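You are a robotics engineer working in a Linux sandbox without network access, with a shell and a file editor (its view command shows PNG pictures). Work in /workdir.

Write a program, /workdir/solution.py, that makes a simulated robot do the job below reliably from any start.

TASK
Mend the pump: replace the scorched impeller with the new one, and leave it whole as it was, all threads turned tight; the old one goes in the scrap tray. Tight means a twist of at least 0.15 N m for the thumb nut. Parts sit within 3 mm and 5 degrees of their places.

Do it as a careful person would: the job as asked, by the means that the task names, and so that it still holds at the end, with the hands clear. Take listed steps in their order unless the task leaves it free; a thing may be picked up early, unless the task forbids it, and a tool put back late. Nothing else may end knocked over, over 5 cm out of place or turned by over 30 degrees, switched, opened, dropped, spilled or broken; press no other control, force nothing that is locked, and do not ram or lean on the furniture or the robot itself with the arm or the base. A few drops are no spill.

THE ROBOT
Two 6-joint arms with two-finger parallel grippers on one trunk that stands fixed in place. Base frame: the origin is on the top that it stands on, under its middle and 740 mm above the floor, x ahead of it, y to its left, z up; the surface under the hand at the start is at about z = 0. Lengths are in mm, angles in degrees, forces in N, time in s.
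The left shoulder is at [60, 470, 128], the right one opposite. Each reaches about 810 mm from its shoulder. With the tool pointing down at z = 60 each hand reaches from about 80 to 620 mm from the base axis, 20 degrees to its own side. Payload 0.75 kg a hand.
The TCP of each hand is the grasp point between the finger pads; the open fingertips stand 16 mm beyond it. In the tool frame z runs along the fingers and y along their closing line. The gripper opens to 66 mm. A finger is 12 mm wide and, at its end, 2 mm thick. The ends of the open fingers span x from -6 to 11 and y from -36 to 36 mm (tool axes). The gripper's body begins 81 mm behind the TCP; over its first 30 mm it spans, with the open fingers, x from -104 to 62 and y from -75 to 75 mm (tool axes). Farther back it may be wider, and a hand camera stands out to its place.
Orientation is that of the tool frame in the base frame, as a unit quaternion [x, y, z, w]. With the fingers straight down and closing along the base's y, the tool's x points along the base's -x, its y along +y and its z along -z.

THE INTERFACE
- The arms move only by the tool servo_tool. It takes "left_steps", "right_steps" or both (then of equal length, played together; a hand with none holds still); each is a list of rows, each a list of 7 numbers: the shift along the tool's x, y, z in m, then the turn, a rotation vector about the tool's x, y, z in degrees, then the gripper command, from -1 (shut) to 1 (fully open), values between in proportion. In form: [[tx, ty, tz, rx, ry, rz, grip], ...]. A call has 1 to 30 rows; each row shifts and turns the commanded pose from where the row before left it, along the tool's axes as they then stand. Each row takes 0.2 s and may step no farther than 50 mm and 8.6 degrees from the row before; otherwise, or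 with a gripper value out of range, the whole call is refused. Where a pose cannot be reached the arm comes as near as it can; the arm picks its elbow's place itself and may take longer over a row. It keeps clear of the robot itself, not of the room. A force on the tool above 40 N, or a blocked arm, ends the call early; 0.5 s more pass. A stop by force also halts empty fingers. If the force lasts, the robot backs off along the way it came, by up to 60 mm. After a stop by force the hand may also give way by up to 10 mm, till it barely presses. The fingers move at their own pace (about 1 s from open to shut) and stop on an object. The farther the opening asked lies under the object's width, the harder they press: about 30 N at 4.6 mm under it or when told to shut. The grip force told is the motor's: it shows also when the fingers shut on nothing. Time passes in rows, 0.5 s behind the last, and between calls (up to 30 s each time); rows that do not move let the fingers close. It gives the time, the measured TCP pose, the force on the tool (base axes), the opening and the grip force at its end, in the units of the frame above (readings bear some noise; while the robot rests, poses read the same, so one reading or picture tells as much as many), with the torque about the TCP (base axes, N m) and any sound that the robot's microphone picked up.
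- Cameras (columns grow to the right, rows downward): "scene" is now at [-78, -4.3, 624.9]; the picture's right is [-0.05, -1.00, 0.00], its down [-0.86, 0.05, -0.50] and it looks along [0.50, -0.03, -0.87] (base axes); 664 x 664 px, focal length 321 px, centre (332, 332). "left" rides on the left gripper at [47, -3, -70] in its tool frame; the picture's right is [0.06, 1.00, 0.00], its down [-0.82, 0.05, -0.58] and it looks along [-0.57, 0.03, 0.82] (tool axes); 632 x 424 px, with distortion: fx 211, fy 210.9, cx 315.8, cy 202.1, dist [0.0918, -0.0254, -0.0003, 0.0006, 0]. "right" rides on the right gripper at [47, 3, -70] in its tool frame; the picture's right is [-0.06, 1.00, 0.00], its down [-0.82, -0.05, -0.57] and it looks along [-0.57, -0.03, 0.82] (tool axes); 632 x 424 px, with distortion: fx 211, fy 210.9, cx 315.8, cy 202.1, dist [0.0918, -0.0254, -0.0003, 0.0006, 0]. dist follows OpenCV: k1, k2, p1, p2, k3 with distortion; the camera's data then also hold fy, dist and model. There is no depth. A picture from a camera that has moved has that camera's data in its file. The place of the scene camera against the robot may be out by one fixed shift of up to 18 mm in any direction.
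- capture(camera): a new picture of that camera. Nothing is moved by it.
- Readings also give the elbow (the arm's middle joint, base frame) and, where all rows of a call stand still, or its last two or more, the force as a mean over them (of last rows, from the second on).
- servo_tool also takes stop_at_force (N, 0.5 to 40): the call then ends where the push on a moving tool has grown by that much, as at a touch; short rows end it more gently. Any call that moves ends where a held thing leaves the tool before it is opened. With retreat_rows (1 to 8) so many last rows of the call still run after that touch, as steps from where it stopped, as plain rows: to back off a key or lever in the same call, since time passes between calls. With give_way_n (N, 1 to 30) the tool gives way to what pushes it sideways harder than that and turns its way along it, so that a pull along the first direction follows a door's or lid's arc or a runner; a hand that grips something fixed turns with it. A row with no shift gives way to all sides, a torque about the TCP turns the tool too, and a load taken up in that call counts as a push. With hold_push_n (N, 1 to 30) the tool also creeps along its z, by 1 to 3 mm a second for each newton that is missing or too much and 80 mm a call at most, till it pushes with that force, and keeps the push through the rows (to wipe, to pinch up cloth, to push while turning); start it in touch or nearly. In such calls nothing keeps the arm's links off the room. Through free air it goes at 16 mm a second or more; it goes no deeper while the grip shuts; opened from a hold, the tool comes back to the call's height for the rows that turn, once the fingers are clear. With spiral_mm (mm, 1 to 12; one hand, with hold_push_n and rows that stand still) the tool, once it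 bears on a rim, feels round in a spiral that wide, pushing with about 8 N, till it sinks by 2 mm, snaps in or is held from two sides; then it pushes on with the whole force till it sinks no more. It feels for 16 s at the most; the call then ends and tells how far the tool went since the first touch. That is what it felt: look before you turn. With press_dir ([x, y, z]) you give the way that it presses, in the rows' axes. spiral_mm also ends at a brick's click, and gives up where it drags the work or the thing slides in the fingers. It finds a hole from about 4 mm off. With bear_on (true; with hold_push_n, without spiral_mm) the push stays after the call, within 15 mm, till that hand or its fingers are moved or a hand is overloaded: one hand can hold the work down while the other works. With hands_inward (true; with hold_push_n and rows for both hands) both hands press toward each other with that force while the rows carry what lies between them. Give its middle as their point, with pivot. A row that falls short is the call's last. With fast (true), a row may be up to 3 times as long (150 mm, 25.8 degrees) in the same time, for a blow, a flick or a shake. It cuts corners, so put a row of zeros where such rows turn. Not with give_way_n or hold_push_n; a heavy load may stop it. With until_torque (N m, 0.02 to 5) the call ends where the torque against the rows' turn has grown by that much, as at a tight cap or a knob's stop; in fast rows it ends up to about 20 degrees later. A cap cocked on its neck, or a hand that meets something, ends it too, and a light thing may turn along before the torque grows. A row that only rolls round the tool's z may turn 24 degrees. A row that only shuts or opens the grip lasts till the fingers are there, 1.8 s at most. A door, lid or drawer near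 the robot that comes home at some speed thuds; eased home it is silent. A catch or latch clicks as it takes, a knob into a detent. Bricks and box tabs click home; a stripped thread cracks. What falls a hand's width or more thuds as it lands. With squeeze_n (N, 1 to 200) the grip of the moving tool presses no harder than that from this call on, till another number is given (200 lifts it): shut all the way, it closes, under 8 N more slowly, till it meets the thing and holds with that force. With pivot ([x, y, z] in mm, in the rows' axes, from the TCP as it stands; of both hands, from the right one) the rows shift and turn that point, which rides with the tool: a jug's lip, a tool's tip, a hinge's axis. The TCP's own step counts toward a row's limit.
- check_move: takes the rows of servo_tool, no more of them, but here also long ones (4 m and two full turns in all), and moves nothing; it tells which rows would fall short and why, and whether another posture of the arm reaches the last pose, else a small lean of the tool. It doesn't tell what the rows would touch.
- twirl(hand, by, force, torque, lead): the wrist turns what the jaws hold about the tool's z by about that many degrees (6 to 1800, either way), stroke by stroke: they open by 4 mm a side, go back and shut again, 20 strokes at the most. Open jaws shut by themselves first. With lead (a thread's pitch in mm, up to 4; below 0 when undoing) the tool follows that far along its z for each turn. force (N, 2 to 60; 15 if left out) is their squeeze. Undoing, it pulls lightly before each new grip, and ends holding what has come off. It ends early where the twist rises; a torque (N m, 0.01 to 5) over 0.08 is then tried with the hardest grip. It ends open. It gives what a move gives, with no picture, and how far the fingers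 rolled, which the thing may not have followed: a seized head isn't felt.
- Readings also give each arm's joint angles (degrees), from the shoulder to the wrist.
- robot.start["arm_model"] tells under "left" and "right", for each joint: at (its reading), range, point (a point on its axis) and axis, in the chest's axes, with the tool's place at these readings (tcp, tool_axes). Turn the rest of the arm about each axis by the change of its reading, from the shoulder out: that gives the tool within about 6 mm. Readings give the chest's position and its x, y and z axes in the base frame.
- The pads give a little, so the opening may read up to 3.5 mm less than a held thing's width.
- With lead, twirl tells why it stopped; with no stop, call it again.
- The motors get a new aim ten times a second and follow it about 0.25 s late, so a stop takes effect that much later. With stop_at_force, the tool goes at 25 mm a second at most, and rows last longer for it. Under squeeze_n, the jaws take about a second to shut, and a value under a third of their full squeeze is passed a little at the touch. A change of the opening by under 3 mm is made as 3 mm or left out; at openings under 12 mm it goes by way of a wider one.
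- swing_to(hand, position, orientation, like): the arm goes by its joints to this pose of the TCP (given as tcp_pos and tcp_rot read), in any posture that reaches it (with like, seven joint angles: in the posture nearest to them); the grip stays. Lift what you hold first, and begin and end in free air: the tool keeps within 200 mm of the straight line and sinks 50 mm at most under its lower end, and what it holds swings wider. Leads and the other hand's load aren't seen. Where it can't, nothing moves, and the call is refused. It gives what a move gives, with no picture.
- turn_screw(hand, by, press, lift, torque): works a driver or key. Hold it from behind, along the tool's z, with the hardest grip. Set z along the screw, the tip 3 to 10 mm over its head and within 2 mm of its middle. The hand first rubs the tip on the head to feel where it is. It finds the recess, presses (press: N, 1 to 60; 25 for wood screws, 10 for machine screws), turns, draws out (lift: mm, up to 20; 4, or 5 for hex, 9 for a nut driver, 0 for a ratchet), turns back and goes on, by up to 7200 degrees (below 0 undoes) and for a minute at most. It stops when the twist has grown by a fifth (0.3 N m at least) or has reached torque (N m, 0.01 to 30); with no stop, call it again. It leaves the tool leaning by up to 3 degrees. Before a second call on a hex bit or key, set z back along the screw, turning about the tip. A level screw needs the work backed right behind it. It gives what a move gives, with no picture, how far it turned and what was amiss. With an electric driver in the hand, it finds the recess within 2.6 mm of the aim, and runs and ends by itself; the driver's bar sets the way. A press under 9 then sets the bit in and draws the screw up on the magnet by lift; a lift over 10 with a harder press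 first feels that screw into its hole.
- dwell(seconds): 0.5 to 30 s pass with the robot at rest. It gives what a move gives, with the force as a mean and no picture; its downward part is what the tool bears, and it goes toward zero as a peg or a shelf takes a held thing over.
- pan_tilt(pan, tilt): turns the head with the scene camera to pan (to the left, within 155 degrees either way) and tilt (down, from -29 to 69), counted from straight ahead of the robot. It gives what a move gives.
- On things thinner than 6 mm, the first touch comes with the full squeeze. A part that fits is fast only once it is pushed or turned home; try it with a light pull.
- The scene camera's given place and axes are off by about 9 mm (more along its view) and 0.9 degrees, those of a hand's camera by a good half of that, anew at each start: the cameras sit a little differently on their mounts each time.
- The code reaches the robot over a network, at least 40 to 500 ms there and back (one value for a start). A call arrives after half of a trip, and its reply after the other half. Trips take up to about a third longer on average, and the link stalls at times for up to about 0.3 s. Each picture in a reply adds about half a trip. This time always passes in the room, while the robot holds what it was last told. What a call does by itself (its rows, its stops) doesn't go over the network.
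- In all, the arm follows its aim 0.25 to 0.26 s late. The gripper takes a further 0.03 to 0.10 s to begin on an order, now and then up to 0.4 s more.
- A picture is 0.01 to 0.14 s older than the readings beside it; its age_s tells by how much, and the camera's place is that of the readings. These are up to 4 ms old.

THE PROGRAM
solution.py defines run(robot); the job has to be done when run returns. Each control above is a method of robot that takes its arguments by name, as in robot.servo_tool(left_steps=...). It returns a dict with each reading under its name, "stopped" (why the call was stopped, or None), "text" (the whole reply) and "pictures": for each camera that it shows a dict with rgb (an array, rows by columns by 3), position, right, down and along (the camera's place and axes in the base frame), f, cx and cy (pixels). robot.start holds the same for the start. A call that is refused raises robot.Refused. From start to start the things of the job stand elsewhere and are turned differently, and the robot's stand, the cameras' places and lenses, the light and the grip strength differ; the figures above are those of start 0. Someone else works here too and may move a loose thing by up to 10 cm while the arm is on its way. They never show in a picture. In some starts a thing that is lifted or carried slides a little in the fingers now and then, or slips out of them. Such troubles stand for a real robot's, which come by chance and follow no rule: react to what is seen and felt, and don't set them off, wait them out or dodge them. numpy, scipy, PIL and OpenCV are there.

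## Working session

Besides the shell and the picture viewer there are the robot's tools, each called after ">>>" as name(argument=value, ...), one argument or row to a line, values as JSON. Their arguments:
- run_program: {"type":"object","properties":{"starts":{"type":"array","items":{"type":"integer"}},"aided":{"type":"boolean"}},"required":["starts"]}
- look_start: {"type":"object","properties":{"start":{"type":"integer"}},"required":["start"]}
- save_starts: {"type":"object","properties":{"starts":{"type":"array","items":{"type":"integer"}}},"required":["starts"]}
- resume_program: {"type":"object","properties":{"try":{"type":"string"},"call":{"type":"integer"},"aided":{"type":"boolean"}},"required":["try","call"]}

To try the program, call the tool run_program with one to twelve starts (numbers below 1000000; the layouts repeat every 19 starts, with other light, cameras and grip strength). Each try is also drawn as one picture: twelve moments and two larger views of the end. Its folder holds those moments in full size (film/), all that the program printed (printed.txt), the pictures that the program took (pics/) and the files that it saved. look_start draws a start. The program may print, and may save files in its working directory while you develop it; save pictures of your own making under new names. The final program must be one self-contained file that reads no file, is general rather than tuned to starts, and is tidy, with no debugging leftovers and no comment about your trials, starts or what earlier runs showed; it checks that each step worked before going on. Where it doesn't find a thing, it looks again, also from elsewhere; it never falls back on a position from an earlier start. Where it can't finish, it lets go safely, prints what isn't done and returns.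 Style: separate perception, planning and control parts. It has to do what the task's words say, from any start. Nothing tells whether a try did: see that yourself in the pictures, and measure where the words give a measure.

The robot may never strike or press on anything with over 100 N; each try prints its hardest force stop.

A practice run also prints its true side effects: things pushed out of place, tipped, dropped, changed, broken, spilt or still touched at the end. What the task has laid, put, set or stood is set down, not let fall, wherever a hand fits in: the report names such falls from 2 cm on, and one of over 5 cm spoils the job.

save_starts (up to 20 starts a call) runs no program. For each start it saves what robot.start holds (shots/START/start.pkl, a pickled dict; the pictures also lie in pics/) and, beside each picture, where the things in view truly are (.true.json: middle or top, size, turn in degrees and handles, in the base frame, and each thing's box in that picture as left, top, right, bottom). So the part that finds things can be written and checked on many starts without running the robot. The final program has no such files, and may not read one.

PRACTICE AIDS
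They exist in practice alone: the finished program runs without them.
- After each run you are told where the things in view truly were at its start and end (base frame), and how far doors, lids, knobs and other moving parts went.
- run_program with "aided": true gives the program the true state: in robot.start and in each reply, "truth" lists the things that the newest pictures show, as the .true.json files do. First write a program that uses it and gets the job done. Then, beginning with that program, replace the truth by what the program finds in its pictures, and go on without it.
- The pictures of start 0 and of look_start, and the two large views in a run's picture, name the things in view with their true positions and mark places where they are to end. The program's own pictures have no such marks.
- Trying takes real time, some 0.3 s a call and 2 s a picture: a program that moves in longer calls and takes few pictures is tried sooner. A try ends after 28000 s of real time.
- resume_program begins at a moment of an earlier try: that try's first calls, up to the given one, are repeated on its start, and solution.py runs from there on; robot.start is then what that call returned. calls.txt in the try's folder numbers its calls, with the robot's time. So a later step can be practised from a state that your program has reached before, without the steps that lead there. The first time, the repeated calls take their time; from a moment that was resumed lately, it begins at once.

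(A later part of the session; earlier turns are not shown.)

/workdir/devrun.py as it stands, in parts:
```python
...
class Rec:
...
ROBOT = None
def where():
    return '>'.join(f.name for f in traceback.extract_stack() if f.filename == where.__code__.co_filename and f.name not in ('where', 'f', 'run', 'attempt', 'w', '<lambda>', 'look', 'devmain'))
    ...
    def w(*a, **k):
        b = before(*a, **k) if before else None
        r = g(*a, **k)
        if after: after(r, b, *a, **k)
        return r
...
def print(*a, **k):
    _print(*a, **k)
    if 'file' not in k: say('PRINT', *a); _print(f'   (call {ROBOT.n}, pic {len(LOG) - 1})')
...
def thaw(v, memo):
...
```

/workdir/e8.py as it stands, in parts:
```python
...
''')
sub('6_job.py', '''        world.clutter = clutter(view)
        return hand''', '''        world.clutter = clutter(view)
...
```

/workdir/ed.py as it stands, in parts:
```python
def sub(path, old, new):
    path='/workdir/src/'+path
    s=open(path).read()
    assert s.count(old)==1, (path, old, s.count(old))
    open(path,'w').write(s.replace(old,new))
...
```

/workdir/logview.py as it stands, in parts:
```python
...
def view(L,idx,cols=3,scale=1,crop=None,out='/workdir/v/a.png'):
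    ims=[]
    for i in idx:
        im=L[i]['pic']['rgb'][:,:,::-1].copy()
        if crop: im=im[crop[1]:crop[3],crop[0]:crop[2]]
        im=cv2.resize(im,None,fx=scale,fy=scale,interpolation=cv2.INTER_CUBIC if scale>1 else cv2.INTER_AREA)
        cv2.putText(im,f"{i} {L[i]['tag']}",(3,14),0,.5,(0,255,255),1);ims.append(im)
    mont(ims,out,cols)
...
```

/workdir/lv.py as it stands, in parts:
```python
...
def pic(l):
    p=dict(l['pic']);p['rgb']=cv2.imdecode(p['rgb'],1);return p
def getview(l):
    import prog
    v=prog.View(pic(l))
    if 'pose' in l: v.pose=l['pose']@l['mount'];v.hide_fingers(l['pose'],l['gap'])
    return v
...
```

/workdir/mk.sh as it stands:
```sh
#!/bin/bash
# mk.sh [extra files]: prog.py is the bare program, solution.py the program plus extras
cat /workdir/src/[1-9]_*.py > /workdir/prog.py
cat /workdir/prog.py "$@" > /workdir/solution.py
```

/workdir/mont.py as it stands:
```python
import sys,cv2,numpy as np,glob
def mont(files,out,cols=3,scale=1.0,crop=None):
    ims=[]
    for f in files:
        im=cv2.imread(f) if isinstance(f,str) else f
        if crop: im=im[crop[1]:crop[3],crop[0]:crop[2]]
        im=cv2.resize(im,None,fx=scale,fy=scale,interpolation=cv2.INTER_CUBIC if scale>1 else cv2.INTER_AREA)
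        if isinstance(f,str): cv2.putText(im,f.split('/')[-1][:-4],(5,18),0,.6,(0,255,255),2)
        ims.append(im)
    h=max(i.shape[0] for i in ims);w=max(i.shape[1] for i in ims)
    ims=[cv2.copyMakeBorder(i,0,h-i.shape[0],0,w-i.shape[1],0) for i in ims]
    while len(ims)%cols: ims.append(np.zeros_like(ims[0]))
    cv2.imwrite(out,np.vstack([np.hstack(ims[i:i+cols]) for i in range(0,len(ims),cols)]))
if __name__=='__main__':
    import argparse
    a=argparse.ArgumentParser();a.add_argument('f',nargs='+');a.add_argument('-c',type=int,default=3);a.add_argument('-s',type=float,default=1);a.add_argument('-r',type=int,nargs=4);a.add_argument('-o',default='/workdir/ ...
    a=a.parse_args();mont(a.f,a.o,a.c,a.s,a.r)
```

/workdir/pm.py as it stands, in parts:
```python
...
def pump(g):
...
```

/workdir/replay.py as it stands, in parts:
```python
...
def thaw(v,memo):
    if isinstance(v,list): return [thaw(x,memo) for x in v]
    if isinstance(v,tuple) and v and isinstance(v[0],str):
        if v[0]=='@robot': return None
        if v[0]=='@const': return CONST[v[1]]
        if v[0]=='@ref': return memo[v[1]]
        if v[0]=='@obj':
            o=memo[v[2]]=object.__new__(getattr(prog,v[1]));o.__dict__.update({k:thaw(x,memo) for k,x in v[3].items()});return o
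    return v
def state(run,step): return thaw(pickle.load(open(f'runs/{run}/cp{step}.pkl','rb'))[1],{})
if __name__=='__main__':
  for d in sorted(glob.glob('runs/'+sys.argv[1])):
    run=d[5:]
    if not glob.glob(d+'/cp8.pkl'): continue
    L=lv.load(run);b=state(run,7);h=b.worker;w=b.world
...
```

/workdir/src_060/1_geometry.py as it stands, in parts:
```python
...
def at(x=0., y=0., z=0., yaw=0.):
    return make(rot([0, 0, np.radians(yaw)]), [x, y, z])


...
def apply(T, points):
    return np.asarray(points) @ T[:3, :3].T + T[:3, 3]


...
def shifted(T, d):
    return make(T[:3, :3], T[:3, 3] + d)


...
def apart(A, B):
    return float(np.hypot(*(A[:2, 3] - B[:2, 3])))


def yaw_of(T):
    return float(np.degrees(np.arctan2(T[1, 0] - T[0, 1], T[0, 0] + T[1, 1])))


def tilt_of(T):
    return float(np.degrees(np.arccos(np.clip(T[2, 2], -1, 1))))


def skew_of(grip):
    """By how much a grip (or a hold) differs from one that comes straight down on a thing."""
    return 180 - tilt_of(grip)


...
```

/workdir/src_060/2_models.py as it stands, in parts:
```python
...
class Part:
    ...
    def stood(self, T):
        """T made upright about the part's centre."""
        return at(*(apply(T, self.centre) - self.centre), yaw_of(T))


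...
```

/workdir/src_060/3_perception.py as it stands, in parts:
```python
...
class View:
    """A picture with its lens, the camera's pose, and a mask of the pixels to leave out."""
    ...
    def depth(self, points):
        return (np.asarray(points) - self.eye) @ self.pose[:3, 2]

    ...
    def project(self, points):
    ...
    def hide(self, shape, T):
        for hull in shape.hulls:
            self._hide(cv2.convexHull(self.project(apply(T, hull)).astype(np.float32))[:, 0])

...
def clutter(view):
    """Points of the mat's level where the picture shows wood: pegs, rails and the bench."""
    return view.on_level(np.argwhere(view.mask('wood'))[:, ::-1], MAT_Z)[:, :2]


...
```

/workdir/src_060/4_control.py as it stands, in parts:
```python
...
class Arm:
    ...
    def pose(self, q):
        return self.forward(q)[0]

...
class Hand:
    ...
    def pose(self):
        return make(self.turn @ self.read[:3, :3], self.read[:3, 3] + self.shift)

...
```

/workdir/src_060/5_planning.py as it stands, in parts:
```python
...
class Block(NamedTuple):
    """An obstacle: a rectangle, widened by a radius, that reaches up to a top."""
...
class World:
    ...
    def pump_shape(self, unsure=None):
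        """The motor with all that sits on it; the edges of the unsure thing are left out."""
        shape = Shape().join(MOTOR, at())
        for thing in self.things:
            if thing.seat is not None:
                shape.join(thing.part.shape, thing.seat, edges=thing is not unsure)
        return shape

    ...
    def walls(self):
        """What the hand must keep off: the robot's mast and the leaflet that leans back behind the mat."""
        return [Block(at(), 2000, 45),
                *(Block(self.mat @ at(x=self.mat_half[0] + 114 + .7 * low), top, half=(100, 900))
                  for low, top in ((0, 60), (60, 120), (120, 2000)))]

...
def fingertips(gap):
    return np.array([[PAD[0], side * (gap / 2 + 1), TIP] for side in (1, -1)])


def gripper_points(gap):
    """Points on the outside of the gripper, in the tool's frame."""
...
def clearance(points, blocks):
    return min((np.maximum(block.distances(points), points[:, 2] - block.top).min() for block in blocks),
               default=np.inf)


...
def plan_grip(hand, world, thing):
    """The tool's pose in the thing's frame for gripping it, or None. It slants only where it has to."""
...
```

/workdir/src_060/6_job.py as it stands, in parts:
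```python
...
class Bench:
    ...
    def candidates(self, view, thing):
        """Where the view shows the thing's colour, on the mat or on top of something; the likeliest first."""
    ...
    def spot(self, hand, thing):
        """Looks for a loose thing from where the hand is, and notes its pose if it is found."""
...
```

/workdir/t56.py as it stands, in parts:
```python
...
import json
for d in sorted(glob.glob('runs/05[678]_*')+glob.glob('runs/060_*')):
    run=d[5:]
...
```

View /workdir/v/a.png

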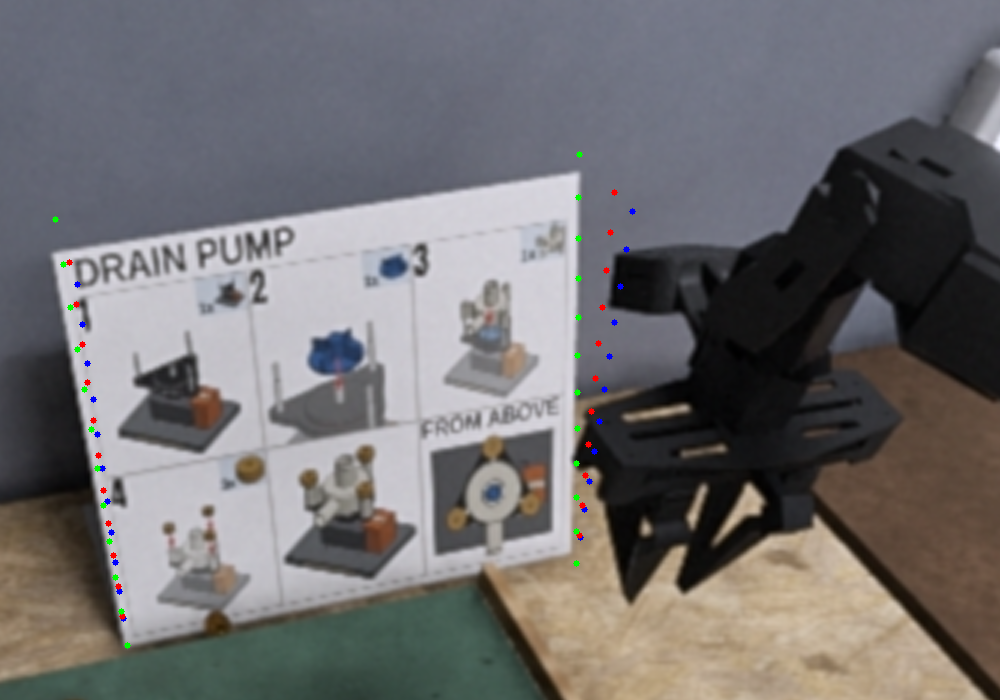

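```bash
cd /workdir && python - <<'E'
s=open('e8.py').read()
i=s.index("sub('6_job.py', '''        world.clutter = clutter(view)")
s=s[:i]+"""sub('6_job.py', '''        for thing in (world.tray, world.new):
            thing.pose = next(iter(self.candidates(view, thing)), None)
        world.clutter = clutter(view)
''', '''        view.hide(world.pump_shape(), world.pump)
        world.clutter = clutter(view)
        world.note_leaflet()
        for thing in (world.tray, world.new):
            thing.pose = next(iter(self.candidates(view, thing)), None)
''')
sub('6_job.py', '''    def spot(self, hand, thing):
        \"\"\"Looks for a loose thing from where the hand is, and notes its pose if it is found.\"\"\"''',
'''    def spot(self, hand, thing, hint=None):
        \"\"\"Looks for a loose thing from where the hand is: by its colour, at its last place and at the hinted one.

        Notes its pose if it is found.
        \"\"\"''')
sub('6_job.py', '''        if thing.pose is not None and all(apart(place, thing.pose) > 15 for place in places):
            places.append(part.stood(thing.pose))
''', '''        for guess in (thing.pose, hint):
            if guess is not None and all(apart(place, guess) > 15 for place in places):
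                places.append(part.stood(guess))
''')
sub('6_job.py', '''for x in (-160, -40, 80) for y''', '''for x in (-160, -40, 80, 190) for y''')
sub('6_job.py', '''                if self.spot(hand, thing):
                    return
''', '''                if self.spot(hand, thing, place):
                    return
''')
"""
open('e8.py','w').write(s)
E
python e8.py && ./mk.sh && diff -r src src_060; sed -n '/^spy(Bench/p;/spot/p' devrun.py; sed -n '60,140p' devrun.py
```

```text
diff -r src/3_perception.py src_060/3_perception.py
9c9
<     'brass': lambda r, g, b: (r > .98 * g) & (r < 1.9 * g) & (b < np.where(g > 200, .72, .57) * g) & (r > 25),
---
>     'brass': lambda r, g, b: (r > .98 * g) & (r < 1.45 * g) & (b < np.where(g > 200, .72, .57) * g) & (r > 25),
diff -r src/5_planning.py src_060/5_planning.py
19c19
<     """An obstacle: a rectangle, widened by a radius, that reaches up to a top and may lean along its x."""
---
>     """An obstacle: a rectangle, widened by a radius, that reaches up to a top."""
24d23
<     lean: float = 0
27c26
<         out = abs(apply(inv(upright(self.pose)), points)[:, :2] - points[:, 2:] * [self.lean, 0]) - self.half
---
>         out = abs(apply(inv(upright(self.pose)), points)[:, :2]) - self.half
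37d35
<     walls: list                     # blocks that the hand must keep off
98,105c96,100
<     def note_leaflet(self):
<         """Walls off all that lies behind the mat, but for the widest stretch where the bench is seen to be bare."""
<         ys = np.arange(-700, 701, 10)
<         bare = self.from_clutter(apply(self.mat, [[self.mat_half[0] + 60, y, 0] for y in ys])) < 8
<         ends = np.r_[ys[0], ys[~bare], ys[-1]]
<         widest = np.diff(ends).argmax()
<         self.walls += [Block(self.mat @ at(self.mat_half[0] + 114, y), 2000, half=(100, 525), lean=.7)
<                        for y in (ends[widest] - 500, ends[widest + 1] + 500)]
---
>     def walls(self):
>         """What the hand must keep off: the robot's mast and the leaflet that leans back behind the mat."""
>         return [Block(at(), 2000, 45),
>                 *(Block(self.mat @ at(x=self.mat_half[0] + 114 + .7 * low), top, half=(100, 900))
>                   for low, top in ((0, 60), (60, 120), (120, 2000)))]
108,109c103,104
<         """Whether a loose thing may lie here: on the mat or near it, but not in a wall."""
<         return self.inset(point) > -130 and clearance(point[None], self.walls) > 0
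---
>         """Whether a loose thing may lie here: on the mat or near it, but not behind it."""
>         return self.inset(point) > -130 and apply(inv(self.mat), point)[0] < self.mat_half[0] + 10
114c109
<         return (hull[:, 2].min() > -15 and clearance(hull, self.walls) > -10
---
>         return (hull[:, 2].min() > -15 and clearance(hull, self.walls()) > -10
197c192
<     walls, costs = world.walls, {}
---
>     walls, costs = world.walls(), {}
diff -r src/6_job.py src_060/6_job.py
15,17c15,16
<         self.robot, self.hands = robot, [Hand(robot, 'left'), Hand(robot, 'right')]
<         mast, shoulders = Block(at(), 2000, 45), [Block(at(*hand.arm.points[0]), 2000, 85) for hand in self.hands]
<         self.world = World([mast, *shoulders])
---
>         self.robot, self.world = robot, World()
>         self.hands = [Hand(robot, 'left'), Hand(robot, 'right')]
101,103d99
<         view.hide(world.pump_shape(), world.pump)
<         world.clutter = clutter(view)
<         world.note_leaflet()
105a102
>         world.clutter = clutter(view)
168,172c165,166
<     def spot(self, hand, thing, hint=None):
<         """Looks for a loose thing from where the hand is: by its colour, at its last place and at the hinted one.
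< 
<         Notes its pose if it is found.
<         """
---
>     def spot(self, hand, thing):
>         """Looks for a loose thing from where the hand is, and notes its pose if it is found."""
179,181c173,174
<         for guess in (thing.pose, hint):
<             if guess is not None and all(apart(place, guess) > 15 for place in places):
<                 places.append(part.stood(guess))
---
>         if thing.pose is not None and all(apart(place, thing.pose) > 15 for place in places):
>             places.append(part.stood(thing.pose))
203c196
<         grid = [world.mat @ at(x, y) for x in (-160, -40, 80, 190) for y in range(-300, 301, 150)]
---
>         grid = [world.mat @ at(x, y) for x in (-160, -40, 80) for y in range(-300, 301, 150)]
216c209
<                 if self.spot(hand, thing, place):
---
>                 if self.spot(hand, thing):
spy(Bench, 'see_pump', after=lambda r, b, s, h, *a, **k: h.load and say('  load', (inv(s.world.pump) @ h.load_pose)[:3, 3], 'tilt', round(tilt_of(h.load_pose), 1), load_err(s, h)))
    if not m or not c: return ''
    est = apply(inv(s.world.pump) @ h.load_pose, [-6.2, 0, 28.1] if h.load.part is HOUSING else [0, 0, h.load.part.height / 2])
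    true = [apply(inv(at(*m[0]['centre'][:2], 0, m[0]['yaw'] + 90)), t['centre']) + [.7, 0, 0] for t in c]
    return 'err ' + str(min((est - t for t in true), key=np.linalg.norm).round(1))
spy(Bench, 'see_pump', after=lambda r, b, s, h, *a, **k: h.load and say('  load', (inv(s.world.pump) @ h.load_pose)[:3, 3], 'tilt', round(tilt_of(h.load_pose), 1), load_err(s, h)))
for n in ('engage', 'search', 'pick_up', 'park', 'set_down', 'insert', 'press_home', 'close_in', 'draw_off', 'recover', 'leave_on_pump', 'rest'):
    spy(Repair if n in Repair.__dict__ else Bench, n, before=lambda *a, n=n, **k: say(n.upper()))
_print = print
def print(*a, **k):
    _print(*a, **k)
    if 'file' not in k: say('PRINT', *a); _print(f'   (call {ROBOT.n}, pic {len(LOG) - 1})')
CONST = {k: v for k, v in G.items() if isinstance(v, Part)}
def freeze(v, memo):
    if isinstance(v, Rec): return ('@robot',)
    if isinstance(v, Part): return ('@const', [k for k in CONST if CONST[k] is v][0])
    if isinstance(v, list): return [freeze(x, memo) for x in v]
    if type(v).__name__ in ('Repair', 'World', 'Thing', 'Hand', 'Arm'):
        if id(v) in memo: return ('@ref', id(v))
        memo.add(id(v)); return ('@obj', type(v).__name__, id(v), {k: freeze(x, memo) for k, x in v.__dict__.items()})
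    return v
def thaw(v, memo):
    if isinstance(v, list): return [thaw(x, memo) for x in v]
    if isinstance(v, tuple) and v and isinstance(v[0], str):
        if v[0] == '@robot': return ROBOT
        if v[0] == '@const': return CONST[v[1]]
        if v[0] == '@ref': return memo[v[1]]
        if v[0] == '@obj':
            o = memo[v[2]] = object.__new__(G[v[1]]); o.__dict__.update({k: thaw(x, memo) for k, x in v[3].items()}); return o
    return v
def truth_line():
    return '; '.join(f"{t['name'][-9:]} {t['centre']} y{t['yaw']} t{t['tilt']}" for t in ROBOT.truth or [] if 'centre' in t and t['name'] not in ('pump leaflet', 'pump job board'))
def run(robot):
    global ROBOT
    ROBOT = Rec(robot); first = 0; t0 = time.time()
    if RESUME:
        def miss(c):
            n = pickle.load(open(f'/workdir/runs/{c[0]}/cp{c[1]}.pkl', 'rb'))[0]
            r = [x for x in pickle.load(open(f'/workdir/runs/{c[0]}/calls.pkl', 'rb')) if x[0] == n][0]
            if r[1] != 'capture': return abs(r[3]['t'] - robot.start.get('t', 1e9))
            l = [l for l in pickle.load(open(f'/workdir/runs/{c[0]}/log.pkl', 'rb')) if l['n'] == n][0]
            p = robot.start['pictures'].get(l['cam'])
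            return np.linalg.norm(np.subtract(l['pic']['position'], p['position'])) if p else 1e9
        name, first, last, *faults = min(RESUME, key=miss) if len(RESUME) > 1 else RESUME[0]
        G['LAST'] = last; _print('RESUMING', name, first)
        if 'FAULT' in G: FAULT[0] = faults
        ROBOT.n, state = pickle.load(open(f'/workdir/runs/{name}/cp{first}.pkl', 'rb')); repair = thaw(state, {}); repair.world.__dict__.setdefault('snags', [])
        for h in repair.hands: h.arm.limits[4, 0] = np.radians(15)
    else: repair = Repair(ROBOT)
    try:
        for i, step in enumerate(repair.steps()[:LAST]):
            if i < first: continue
            pickle.dump((ROBOT.n, freeze(repair, set())), open(f'cp{i}.pkl', 'wb'))
            say('=====', i, step[0], truth_line()); _print(i, step[0], 'call', ROBOT.n, end=' | ')
            repair.attempt(*step[1:], tries=TRIES)
        pickle.dump((ROBOT.n, freeze(repair, set())), open(f'cp{i + 1}.pkl', 'wb'))
        print('DONE', ROBOT.t, round(time.time() - t0))
    except Trouble as e:
        print('GIVING UP', e); say(traceback.format_exc())
    finally:
        pickle.dump(LOG, open('log.pkl', 'wb')); pickle.dump(CALLS, open('calls.pkl', 'wb'))
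    if LEAVE: repair.leave()
```

```bash
cd /workdir && sed -i 's/for x in (-160, -40, 80, 190) for y/for x in (-160, -50, 60, 170) for y/' src/6_job.py && python - <<'E'
s=open('devrun.py').read()
s=s.replace("    if isinstance(v, Part): return ('@const'","    if isinstance(v, Block): return ('@block', tuple(v))\n    if isinstance(v, Part): return ('@const'")
s=s.replace("        if v[0] == '@robot': return ROBOT\n","        if v[0] == '@robot': return ROBOT\n        if v[0] == '@block': return Block(*v[1])\n")
s=s.replace("        for h in repair.hands: h.arm.limits","""        if 'walls' not in repair.world.__dict__:
            repair.world.walls = [Block(at(), 2000, 45), *[Block(at(*h.arm.points[0]), 2000, 85) for h in repair.hands]]; repair.world.note_leaflet()
        for h in repair.hands: h.arm.limits""")
open('devrun.py','w').write(s)
s=open('replay.py').read()
s=s.replace("        if v[0]=='@robot': return None\n","        if v[0]=='@robot': return None\n        if v[0]=='@block': return Block(*v[1])\n")
s=s.replace("def state(run,step): return thaw(pickle.load(open(f'runs/{run}/cp{step}.pkl','rb'))[1],{})","""def state(run,step):
    b=thaw(pickle.load(open(f'runs/{run}/cp{step}.pkl','rb'))[1],{})
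    if 'walls' not in b.world.__dict__ and step:
        b.world.walls=[Block(at(),2000,45),*[Block(at(*h.arm.points[0]),2000,85) for h in b.hands]]; b.world.note_leaflet()
    return b""")
open('replay.py','w').write(s)
E
./mk.sh
cat > t60.py <<'E'
from replay import *
import time
for run,step,ids in (('060_start118',2,(48,52,62)),('060_start115',2,(48,49)),('060_start111',2,(49,50)),('058_start116',1,(24,29,30,34))):
    L=lv.load(run); b=state(run,step); w=b.world
    nut=w.nuts[step-1]; nut.seat=None
    print(run,[(round(k.pose[1,3]),k.half) for k in w.walls[3:]])
    class H:
        load=None
        def look(s): return lv.getview(s.l)
    true=[t['centre'] for t in L[ids[0]]['truth'] if 'nut' in t['name'] and not 181<t['centre'][0]<501][0]
    hint=None
    for i in ids:
        nut.pose=at(*w.pump[:2,3],111)
        if L[i]['cam']=='scene':
            v=View(lv.pic(L[i])); v.pose=shifted(v.pose,b.scene_shift); c=b.candidates(v,nut); print(' scene',true,[T[:3,3].round().tolist() for T in c]); hint=c[0] if c else None
        else:
            h=H(); h.l=L[i]; h.pose=L[i]['pose']; b.fix=lambda *a:0; r=b.spot(h,nut,hint); print(' ',i,r,apply(nut.pose,[0,0,7]),round(tilt_of(nut.pose)),round(yaw_of(nut.pose)))
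            if r:
                for h in b.hands:
                    g=plan_grip(h,w,nut); print('    ',h.side,None if g is None else (round(skew_of(g)),round(tilt_of(nut.pose@g@np.diag([-1,1,-1,1]))),apply(nut.pose@g,fingertips(32)).round().tolist(),round(clearance(apply(nut.pose@g,gripper_points(32)),w.walls))))
E
python t60.py
```

```text
060_start118 [(-550, (100, 525)), (1120, (100, 525))]
 scene [545.0, 44.0, 11.0] [[265.0, -27.0, 25.0], [528.0, 43.0, 11.0]]
  52 False [275.9  22.3 118. ] 0 0
  62 True [549.6  39.8  11.3] 91 27
     left (90, 25, [[566.0, 44.0, 7.0], [535.0, 32.0, 7.0]], 27)
     right (140, 50, [[548.0, 57.0, 6.0], [561.0, 26.0, 12.0]], 16)
060_start115 [(-709, (100, 525)), (1111, (100, 525))]
 scene [80.0, -187.0, 11.0] [[264.0, -130.0, 25.0], [72.0, -178.0, 11.0]]
  49 True [ 327.3 -124.5   16.6] 89 -69
     left None
     right (90, 30, [[319.0, -109.0, 13.0], [331.0, -141.0, 13.0]], 105)
060_start111 [(-625, (100, 525)), (1115, (100, 525))]
 scene [510.0, -201.0, 13.0] [[274.0, -135.0, 25.0], [506.0, -196.0, 11.0]]
  50 True [ 518.5 -203.6   15.7] 81 -176
     left None
     right (30, 51, [[522.0, -187.0, 14.0], [518.0, -220.0, 12.0]], 2)
058_start116 [(-684, (100, 525)), (1066, (100, 525))]
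 scene [513.0, -69.0, 11.0] [[506.0, -68.0, 11.0]]
  29 True [513.7 -72.   15.2] 88 -149
     left (90, 45, [[530.0, -67.0, 11.0], [500.0, -82.0, 13.0]], 77)
     right (50, 38, [[507.0, -57.0, 10.0], [522.0, -87.0, 13.0]], 58)
  30 True [512.9 -70.8  11.4] 89 29
     left (90, 45, [[530.0, -67.0, 9.0], [499.0, -81.0, 8.0]], 78)
     right (100, 13, [[508.0, -54.0, 9.0], [522.0, -85.0, 6.0]], 29)
  34 True [512.  -69.   13.1] 91 34
     left (90, 40, [[529.0, -65.0, 9.0], [497.0, -78.0, 10.0]], 80)
     right (90, 20, [[496.0, -74.0, 9.0], [527.0, -61.0, 9.0]], 19)
```

```bash
cd /workdir && cat > t61.py <<'E'
from replay import *
def stats(px):
    r,g,b=px.T
    return f'n{len(r)} r/g {np.percentile(r/g,[5,25,50,75,95]).round(2).tolist()} b/g {np.percentile(b/g,[5,25,50,75,95]).round(2).tolist()} g {np.median(g):.0f}'
def patch(v,p,rad):
    q=v.project(np.array(p,float)); R=rad*v.focal[0]/v.depth(p)
    yy,xx=np.mgrid[:v.image.shape[0],:v.image.shape[1]]
    return v.image[np.hypot(xx-q[0],yy-q[1])<R].astype(float)
for run,step,ids in (('060_start118',2,(48,52,62)),('060_start115',2,(48,49)),('060_start111',2,(49,50)),('058_start116',1,(24,29,30,34))):
    L=lv.load(run); b=state(run,step); w=b.world
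    true=[t['centre'] for t in L[ids[0]]['truth'] if 'nut' in t['name'] and not 181<t['centre'][0]<501][0]
    for i in ids:
        if L[i]['cam']=='scene':
            v=View(lv.pic(L[i])); v.pose=shifted(v.pose,b.scene_shift)
        else: v=lv.getview(L[i])
        px=patch(v,true,25); px=px[px[:,2]<.6*px[:,1]]
        if len(px): print(run,i,'nut',stats(px))
for d in sorted(glob.glob('runs/060_*')):
    run=d[5:]; L=lv.load(run); b=state(run,1); w=b.world
    v=View(lv.pic(L[0])); v.pose=shifted(v.pose,b.scene_shift)
    px=patch(v,apply(w.pump,[-10,-50,50]),22); px=px[px[:,0]>1.3*px[:,1]]
    print(run,'box',stats(px))
    A=[]
    for l in L[4:60]:
        if l['cam']!='scene':
            v=lv.getview(l); p=apply(w.pump,[0,-50,45])
            if v.depth(p)>30: px=patch(v,p,15); A.append(px[px[:,0]>1.4*px[:,1]])
    print('     hand   ',stats(np.vstack(A)))
E
python t61.py; python lv.py 060_start115 49 -c 1 -s 1.5 -n
```

```text
060_start118 48 nut n32 r/g [1.34, 1.43, 1.5, 1.55, 1.6] b/g [0.21, 0.3, 0.38, 0.49, 0.58] g 43
060_start118 52 nut n228 r/g [1.3, 1.4, 1.49, 1.56, 1.68] b/g [0.2, 0.33, 0.36, 0.44, 0.58] g 55
060_start118 62 nut n259 r/g [1.29, 1.34, 1.43, 1.5, 1.63] b/g [0.26, 0.35, 0.4, 0.48, 0.57] g 55
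060_start115 48 nut n84 r/g [1.28, 1.32, 1.4, 1.44, 1.51] b/g [0.26, 0.37, 0.46, 0.52, 0.57] g 53
060_start115 49 nut n291 r/g [1.17, 1.25, 1.32, 1.39, 1.45] b/g [0.3, 0.39, 0.48, 0.54, 0.59] g 63
060_start111 49 nut n34 r/g [1.28, 1.36, 1.41, 1.45, 1.5] b/g [0.24, 0.38, 0.46, 0.51, 0.56] g 48
060_start111 50 nut n911 r/g [1.26, 1.3, 1.33, 1.36, 1.5] b/g [0.28, 0.36, 0.41, 0.49, 0.58] g 58
058_start116 24 nut n29 r/g [1.37, 1.41, 1.53, 1.57, 1.7] b/g [0.18, 0.26, 0.36, 0.45, 0.5] g 37
058_start116 29 nut n246 r/g [1.27, 1.34, 1.52, 1.66, 1.83] b/g [0.11, 0.23, 0.35, 0.43, 0.54] g 42
058_start116 30 nut n446 r/g [1.25, 1.34, 1.51, 1.61, 1.78] b/g [0.16, 0.26, 0.34, 0.42, 0.55] g 43
058_start116 34 nut n339 r/g [1.3, 1.36, 1.42, 1.5, 1.62] b/g [0.22, 0.32, 0.38, 0.45, 0.56] g 49
060_start111 box n126 r/g [1.32, 1.43, 1.55, 1.72, 1.8] b/g [0.48, 0.56, 0.68, 0.77, 0.87] g 67
     hand    n8060 r/g [1.48, 1.55, 1.59, 1.64, 1.8] b/g [0.44, 0.6, 0.64, 0.67, 0.72] g 83
060_start112 box n99 r/g [1.33, 1.44, 1.54, 1.7, 1.8] b/g [0.42, 0.53, 0.68, 0.75, 0.86] g 55
     hand    n7936 r/g [1.49, 1.65, 1.67, 1.74, 1.84] b/g [0.41, 0.48, 0.54, 0.55, 0.73] g 83
060_start113 box n170 r/g [1.33, 1.45, 1.56, 1.71, 1.78] b/g [0.47, 0.52, 0.65, 0.76, 0.85] g 71
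     hand    n7943 r/g [1.41, 1.48, 1.68, 1.74, 1.83] b/g [0.39, 0.46, 0.52, 0.71, 0.75] g 35
060_start114 box n110 r/g [1.34, 1.41, 1.5, 1.65, 1.74] b/g [0.48, 0.56, 0.67, 0.76, 0.85] g 78
     hand    n2569 r/g [1.41, 1.44, 1.47, 1.51, 2.09] b/g [0.62, 0.65, 0.69, 0.72, 1.56] g 115
060_start115 box n110 r/g [1.34, 1.47, 1.61, 1.76, 1.82] b/g [0.47, 0.52, 0.63, 0.74, 0.82] g 61
     hand    n5363 r/g [1.48, 1.61, 1.68, 1.75, 1.79] b/g [0.45, 0.47, 0.56, 0.62, 0.72] g 73
060_start116 box n64 r/g [1.33, 1.41, 1.56, 1.7, 1.8] b/g [0.49, 0.55, 0.66, 0.75, 0.86] g 65
     hand    n1166 r/g [1.44, 1.58, 1.62, 1.64, 1.67] b/g [0.57, 0.6, 0.62, 0.64, 0.72] g 81
060_start117 box n105 r/g [1.35, 1.45, 1.59, 1.74, 1.81] b/g [0.49, 0.57, 0.66, 0.74, 0.84] g 67
     hand    n711 r/g [1.46, 1.6, 1.65, 1.68, 1.71] b/g [0.56, 0.6, 0.62, 0.65, 0.74] g 64
060_start118 box n99 r/g [1.32, 1.45, 1.56, 1.72, 1.83] b/g [0.46, 0.58, 0.7, 0.81, 0.88] g 58
     hand    n726 r/g [1.41, 1.48, 1.55, 1.62, 1.95] b/g [0.48, 0.59, 0.66, 0.74, 1.4] g 90
060_start119 box n86 r/g [1.32, 1.38, 1.51, 1.67, 1.77] b/g [0.48, 0.59, 0.68, 0.77, 0.86] g 77
     hand    n28212 r/g [1.44, 1.49, 1.66, 1.7, 1.76] b/g [0.46, 0.49, 0.51, 0.58, 0.64] g 81
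060_start120 box n71 r/g [1.32, 1.44, 1.56, 1.67, 1.76] b/g [0.49, 0.58, 0.68, 0.78, 0.88] g 65
     hand    n4382 r/g [1.46, 1.53, 1.57, 1.61, 1.74] b/g [0.53, 0.63, 0.67, 0.71, 0.75] g 85
060_start121 box n151 r/g [1.32, 1.39, 1.53, 1.71, 1.82] b/g [0.43, 0.51, 0.64, 0.74, 0.85] g 66
     hand    n1811 r/g [1.44, 1.52, 1.64, 1.72, 2.19] b/g [0.5, 0.54, 0.6, 0.69, 0.79] g 44
060_start135 box n86 r/g [1.32, 1.42, 1.57, 1.69, 1.78] b/g [0.49, 0.58, 0.69, 0.78, 0.88] g 62
     hand    n6859 r/g [1.53, 1.71, 1.77, 1.82, 1.93] b/g [0.36, 0.42, 0.45, 0.5, 0.7] g 29
```

View /workdir/v/a.png

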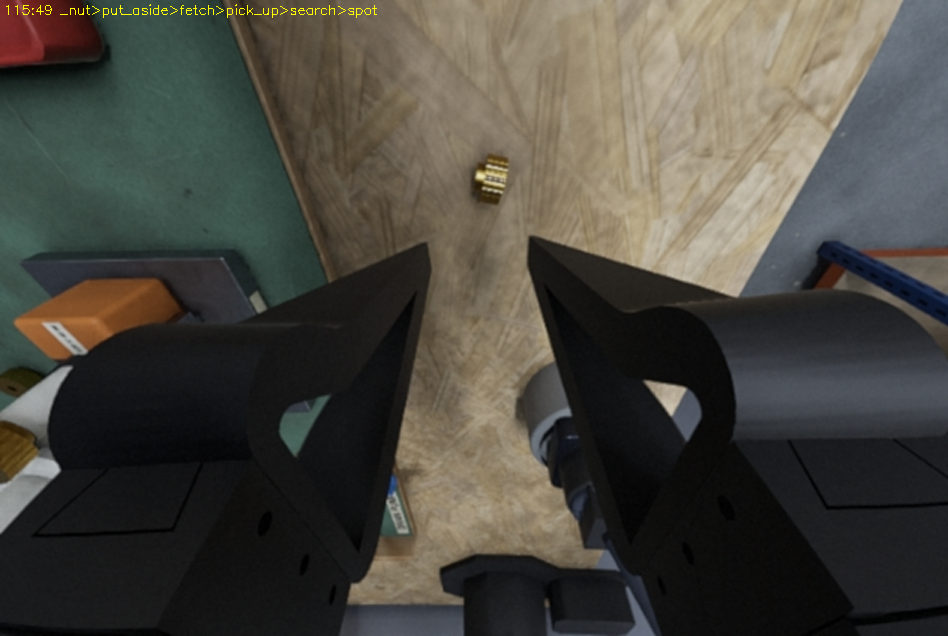

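```bash
cd /workdir && python - <<'E'
from ed import sub
sub('3_perception.py', "(r > .98 * g) & (r < 1.9 * g) & (b < np.where(g > 200, .72, .57) * g) & (r > 25),", "(r > .98 * g) & (r + 1.3 * b < 2.17 * g) & (b < np.where(g > 200, .72, .57) * g)\n                             & (r > 25),")
E
grep -n -A1 "'brass': " src/3_perception.py | awk '{print length($0), $0}'; ./mk.sh; python t60.py; sed -i 's/^old=.*/old=lambda r, g, b: (r > .98 * g) \& (r < 1.45 * g) \& (b < np.where(g > 200, .72, .57) * g) \& (r > 25)/; s/^new=.*/new=prog.COLOURS["brass"]/' t59.py; python t59.py | sed 's/np.int64//g'
```

```text
111 9:    'brass': lambda r, g, b: (r > .98 * g) & (r + 1.3 * b < 2.17 * g) & (b < np.where(g > 200, .72, .57) * g)
43 10-                             & (r > 25),
060_start118 [(-550, (100, 525)), (1120, (100, 525))]
 scene [545.0, 44.0, 11.0] [[528.0, 43.0, 11.0]]
  52 True [550.4  44.7  12.6] 67 156
     left (30, 38, [[561.0, 59.0, 13.0], [543.0, 30.0, 7.0]], 41)
     right None
  62 True [549.6  39.8  11.3] 91 27
     left (90, 25, [[566.0, 44.0, 7.0], [535.0, 32.0, 7.0]], 27)
     right (140, 50, [[548.0, 57.0, 6.0], [561.0, 26.0, 12.0]], 16)
060_start115 [(-709, (100, 525)), (1111, (100, 525))]
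 scene [80.0, -187.0, 11.0] [[72.0, -178.0, 11.0]]
  49 True [  67.2 -185.4   10.6] 86 166
     left (90, 20, [[83.0, -191.0, 5.0], [50.0, -183.0, 7.0]], 66)
     right (50, 36, [[64.0, -202.0, 7.0], [72.0, -169.0, 7.0]], 47)
060_start111 [(-625, (100, 525)), (1115, (100, 525))]
 scene [510.0, -201.0, 13.0] [[506.0, -196.0, 11.0]]
  50 True [ 518.5 -203.6   15.7] 81 -176
     left None
     right (30, 51, [[522.0, -187.0, 14.0], [518.0, -220.0, 12.0]], 2)
058_start116 [(-684, (100, 525)), (1066, (100, 525))]
 scene [513.0, -69.0, 11.0] [[506.0, -68.0, 11.0]]
  29 True [513.7 -72.   15.2] 88 -149
     left (90, 45, [[530.0, -67.0, 11.0], [500.0, -82.0, 13.0]], 77)
     right (50, 38, [[507.0, -57.0, 10.0], [522.0, -87.0, 13.0]], 58)
  30 True [512.9 -70.8  11.4] 89 29
     left (90, 45, [[530.0, -67.0, 9.0], [499.0, -81.0, 8.0]], 78)
     right (100, 13, [[508.0, -54.0, 9.0], [522.0, -85.0, 6.0]], 29)
  34 True [512.  -69.   13.1] 91 34
     left (90, 40, [[529.0, -65.0, 9.0], [497.0, -78.0, 10.0]], 80)
     right (90, 20, [[496.0, -74.0, 9.0], [527.0, -61.0, 9.0]], 19)
060_start118 {('old', True): [2, (1), (0)], ('new', True): [2, (2), (0)], ('old', False): [41, (11), (7)], ('new', False): [41, (13), (7)]}
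    [] [(24, 314, -54), (51, 181, -334), (53, 179, -334), (60, 332, -335), (69, 583, -440), (69, 581, -357), (71, 556, -361)]
060_start115 {('old', True): [2, (2), (1)], ('new', True): [2, (2), (1)], ('old', False): [43, (9), (1)], ('new', False): [43, (9), (1)]}
    [(0, 405, -90)] [(69, 583, -562)]
060_start111 {('old', True): [2, (2), (1)], ('new', True): [2, (2), (2)], ('old', False): [13, (3), (1)], ('new', False): [13, (3), (1)]}
    [(0, 207, -442), (0, 413, -85)] [(54, 197, -433)]
058_start116 {('old', True): [2, (1), (1)], ('new', True): [2, (2), (1)], ('old', False): [13, (6), (0)], ('new', False): [13, (6), (0)]}
    [(0, 480, -493)] []
060_start120 {('old', True): [10, (10), (0)], ('new', True): [10, (10), (0)], ('old', False): [23, (13), (3)], ('new', False): [23, (13), (3)]}
    [] [(80, 488, -479), (80, 439, -478), (87, 350, -69)]
060_start113 {('old', True): [0, 0, 1], ('new', True): [0, 0, 1], ('old', False): [38, (21), (5)], ('new', False): [38, (22), (5)]}
    [(0, 417, 22)] [(24, 186, -343), (24, 212, -348), (29, 424, -341), (29, 366, -346), (29, 328, -342)]
060_start135 {('old', True): [6, (6), (1)], ('new', True): [6, (6), (0)], ('old', False): [42, (28), (14)], ('new', False): [42, (28), (14)]}
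    [] [(50, 476, -475), (72, 341, -180), (74, 347, -88), (75, 413, -499), (75, 249, -489), (75, 212, -482), (75, 183, -479), (75, 360, -246), (78, 350, -85), (79, 347, -91), (103, 412, -498), (103, 358, -487), (122, 277, -472), (127, 328, -478)]
058_start127 {('old', True): [0, 0, 1], ('new', True): [0, 0, 1], ('old', False): [42, (22), (1)], ('new', False): [42, (22), (1)]}
    [(0, 401, 17)] [(93, 479, -352)]
```

```bash
cd /workdir && cat > cfg_r.py <<'E'
LAST, TRIES, LEAVE = 99, 6, False
RESUME = [('060_start111', 2, 3, ('over', 2, 30, -23)), ('060_start115', 2, 3, ('over', 2, -24, -29)), ('060_start118', 2, 3, ('over', 2, -11, 47))]
E
cat > cfg_n.py <<'E'
FAULTS = [[]]
E
./mk.sh devrun.py cfg_r.py xinj.py cfg_n.py
```

```text
(no output)
```

>>> resume_program(
  try="060_start111",
  call=98,
  aided=true,
)

```text
start 111: the program ran to its end; ended at 540 s after 137 calls; force stops 0; side effects: none; picture: runs/061_start111/film.png
truly, at the start (base frame, mm): pump housing middle [273.0, -80.0, 113.0], turned -90.0 degrees; new impeller middle [159.0, -28.0, 13.0], turned 77.0 degrees; thumb nut middle [327.0, -80.0, 118.0], turned -90.0 degrees; thumb nut middle [259.0, -36.0, 118.0], turned -90.0 degrees; thumb nut middle [259.0, -123.0, 118.0], turned -90.0 degrees; pump scrap top [281.0, -295.0, 15.0], turned -90.0 degrees; scrap tray middle [281.0, -295.0, 25.0], turned -90.0 degrees; pump motor middle [280.0, -80.0, 67.0], turned -90.0 degrees; pump leaflet middle [613.0, -329.0, 133.0], turned -89.0 degrees; pump job board middle [341.0, -80.0, 17.0], turned -90.0 degrees
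truly, at the end (base frame, mm): pump housing middle [274.0, -80.0, 113.0], turned -90.0 degrees; new impeller middle [159.0, -28.0, 13.0], turned 78.0 degrees; thumb nut middle [440.0, -63.0, 18.0], turned 177.0 degrees; thumb nut middle [417.0, -303.0, 18.0], turned -49.0 degrees; thumb nut middle [260.0, -123.0, 118.0], turned -90.0 degrees; pump scrap top [281.0, -295.0, 15.0], turned -90.0 degrees; scrap tray middle [281.0, -295.0, 25.0], turned -90.0 degrees; pump leaflet middle [613.0, -329.0, 133.0], turned -89.0 degrees; pump job board middle [341.0, -80.0, 17.0], turned -90.0 degrees; pump motor middle [281.0, -80.0, 67.0], turned -90.0 degrees
RESUMING 060_start111 2
2 take off nut 2 call 98 | the thumb nut slipped out of the fingers; trying again
   (call 150, pic 17)
the thumb nut slipped out of the fingers; trying again
   (call 175, pic 23)
DONE 540.0 267
   (call 235, pic 38)
```

>>> resume_program(
  try="060_start115",
  call=97,
  aided=true,
)

```text
start 115: the program ran to its end; ended at 928 s after 315 calls; force stops 0; side effects: none; picture: runs/062_start115/film.png
truly, at the start (base frame, mm): pump housing middle [273.0, -80.0, 113.0], turned -90.0 degrees; new impeller middle [203.0, 127.0, 20.0], turned 153.0 degrees; thumb nut middle [327.0, -80.0, 118.0], turned -90.0 degrees; thumb nut middle [259.0, -37.0, 118.0], turned -90.0 degrees; thumb nut middle [259.0, -124.0, 118.0], turned -90.0 degrees; pump scrap top [281.0, -295.0, 15.0], turned -90.0 degrees; pump motor middle [280.0, -80.0, 67.0], turned -90.0 degrees; pump job board middle [341.0, -80.0, 17.0], turned -90.0 degrees; scrap tray middle [281.0, -295.0, 25.0], turned -90.0 degrees; pump leaflet middle [615.0, -415.0, 133.0], turned -90.0 degrees
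truly, at the end (base frame, mm): pump housing middle [275.0, -77.0, 113.0], turned -92.0 degrees; new impeller middle [203.0, 127.0, 20.0], turned 153.0 degrees; thumb nut middle [427.0, -47.0, 18.0], turned -126.0 degrees; thumb nut middle [402.0, -310.0, 22.0], turned 163.0 degrees; thumb nut middle [259.0, -120.0, 118.0], turned -92.0 degrees; pump scrap top [281.0, -295.0, 15.0], turned -90.0 degrees; scrap tray middle [281.0, -295.0, 25.0], turned -90.0 degrees; pump leaflet middle [615.0, -415.0, 133.0], turned -90.0 degrees; pump job board middle [341.0, -80.0, 17.0], turned -90.0 degrees; pump motor middle [281.0, -77.0, 67.0], turned -92.0 degrees
RESUMING 060_start115 2
2 take off nut 2 call 97 | the thumb nut slipped out of the fingers; trying again
   (call 148, pic 16)
the fingers do not get round the thumb nut; trying again
   (call 165, pic 22)
the fingers do not get round the thumb nut; trying again
   (call 217, pic 30)
the fingers do not get round the thumb nut; trying again
   (call 264, pic 38)
the fingers do not get round the thumb nut; trying again
   (call 313, pic 47)
GIVING UP the fingers do not get round the thumb nut
   (call 412, pic 73)
```

>>> resume_program(
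  try="060_start118",
  call=104,
  aided=true,
)

```text
start 118: the program ran to its end; ended at 563 s after 151 calls; force stops 0; side effects: none; picture: runs/063_start118/film.png
truly, at the start (base frame, mm): pump housing middle [273.0, 20.0, 113.0], turned -90.0 degrees; new impeller middle [166.0, 72.0, 14.0], turned -67.0 degrees; thumb nut middle [327.0, 20.0, 118.0], turned -90.0 degrees; thumb nut middle [259.0, 64.0, 118.0], turned -90.0 degrees; thumb nut middle [259.0, -23.0, 118.0], turned -90.0 degrees; scorched impeller middle [279.0, 20.0, 98.0], turned -90.0 degrees; pump scrap top [281.0, -195.0, 15.0], turned -90.0 degrees; scrap tray middle [281.0, -195.0, 25.0], turned -90.0 degrees; pump motor middle [280.0, 20.0, 67.0], turned -90.0 degrees; pump job board middle [341.0, 20.0, 17.0], turned -90.0 degrees; pump leaflet middle [611.0, -250.0, 133.0], turned -90.0 degrees
truly, at the end (base frame, mm): pump housing middle [273.0, 20.0, 113.0], turned -90.0 degrees; new impeller middle [165.0, 72.0, 14.0], turned -67.0 degrees; thumb nut middle [424.0, 53.0, 18.0], turned -174.0 degrees; thumb nut middle [256.0, 227.0, 18.0], turned -170.0 degrees; thumb nut middle [259.0, -23.0, 118.0], turned -89.0 degrees; pump scrap top [281.0, -195.0, 15.0], turned -90.0 degrees; pump motor middle [280.0, 20.0, 67.0], turned -90.0 degrees; pump job board middle [341.0, 20.0, 17.0], turned -90.0 degrees; scrap tray middle [281.0, -195.0, 25.0], turned -90.0 degrees; pump leaflet middle [611.0, -250.0, 133.0], turned -90.0 degrees
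RESUMING 060_start118 2
2 take off nut 2 call 104 | the thumb nut slipped out of the fingers; trying again
   (call 178, pic 17)
DONE 562.4 244
   (call 255, pic 34)
```

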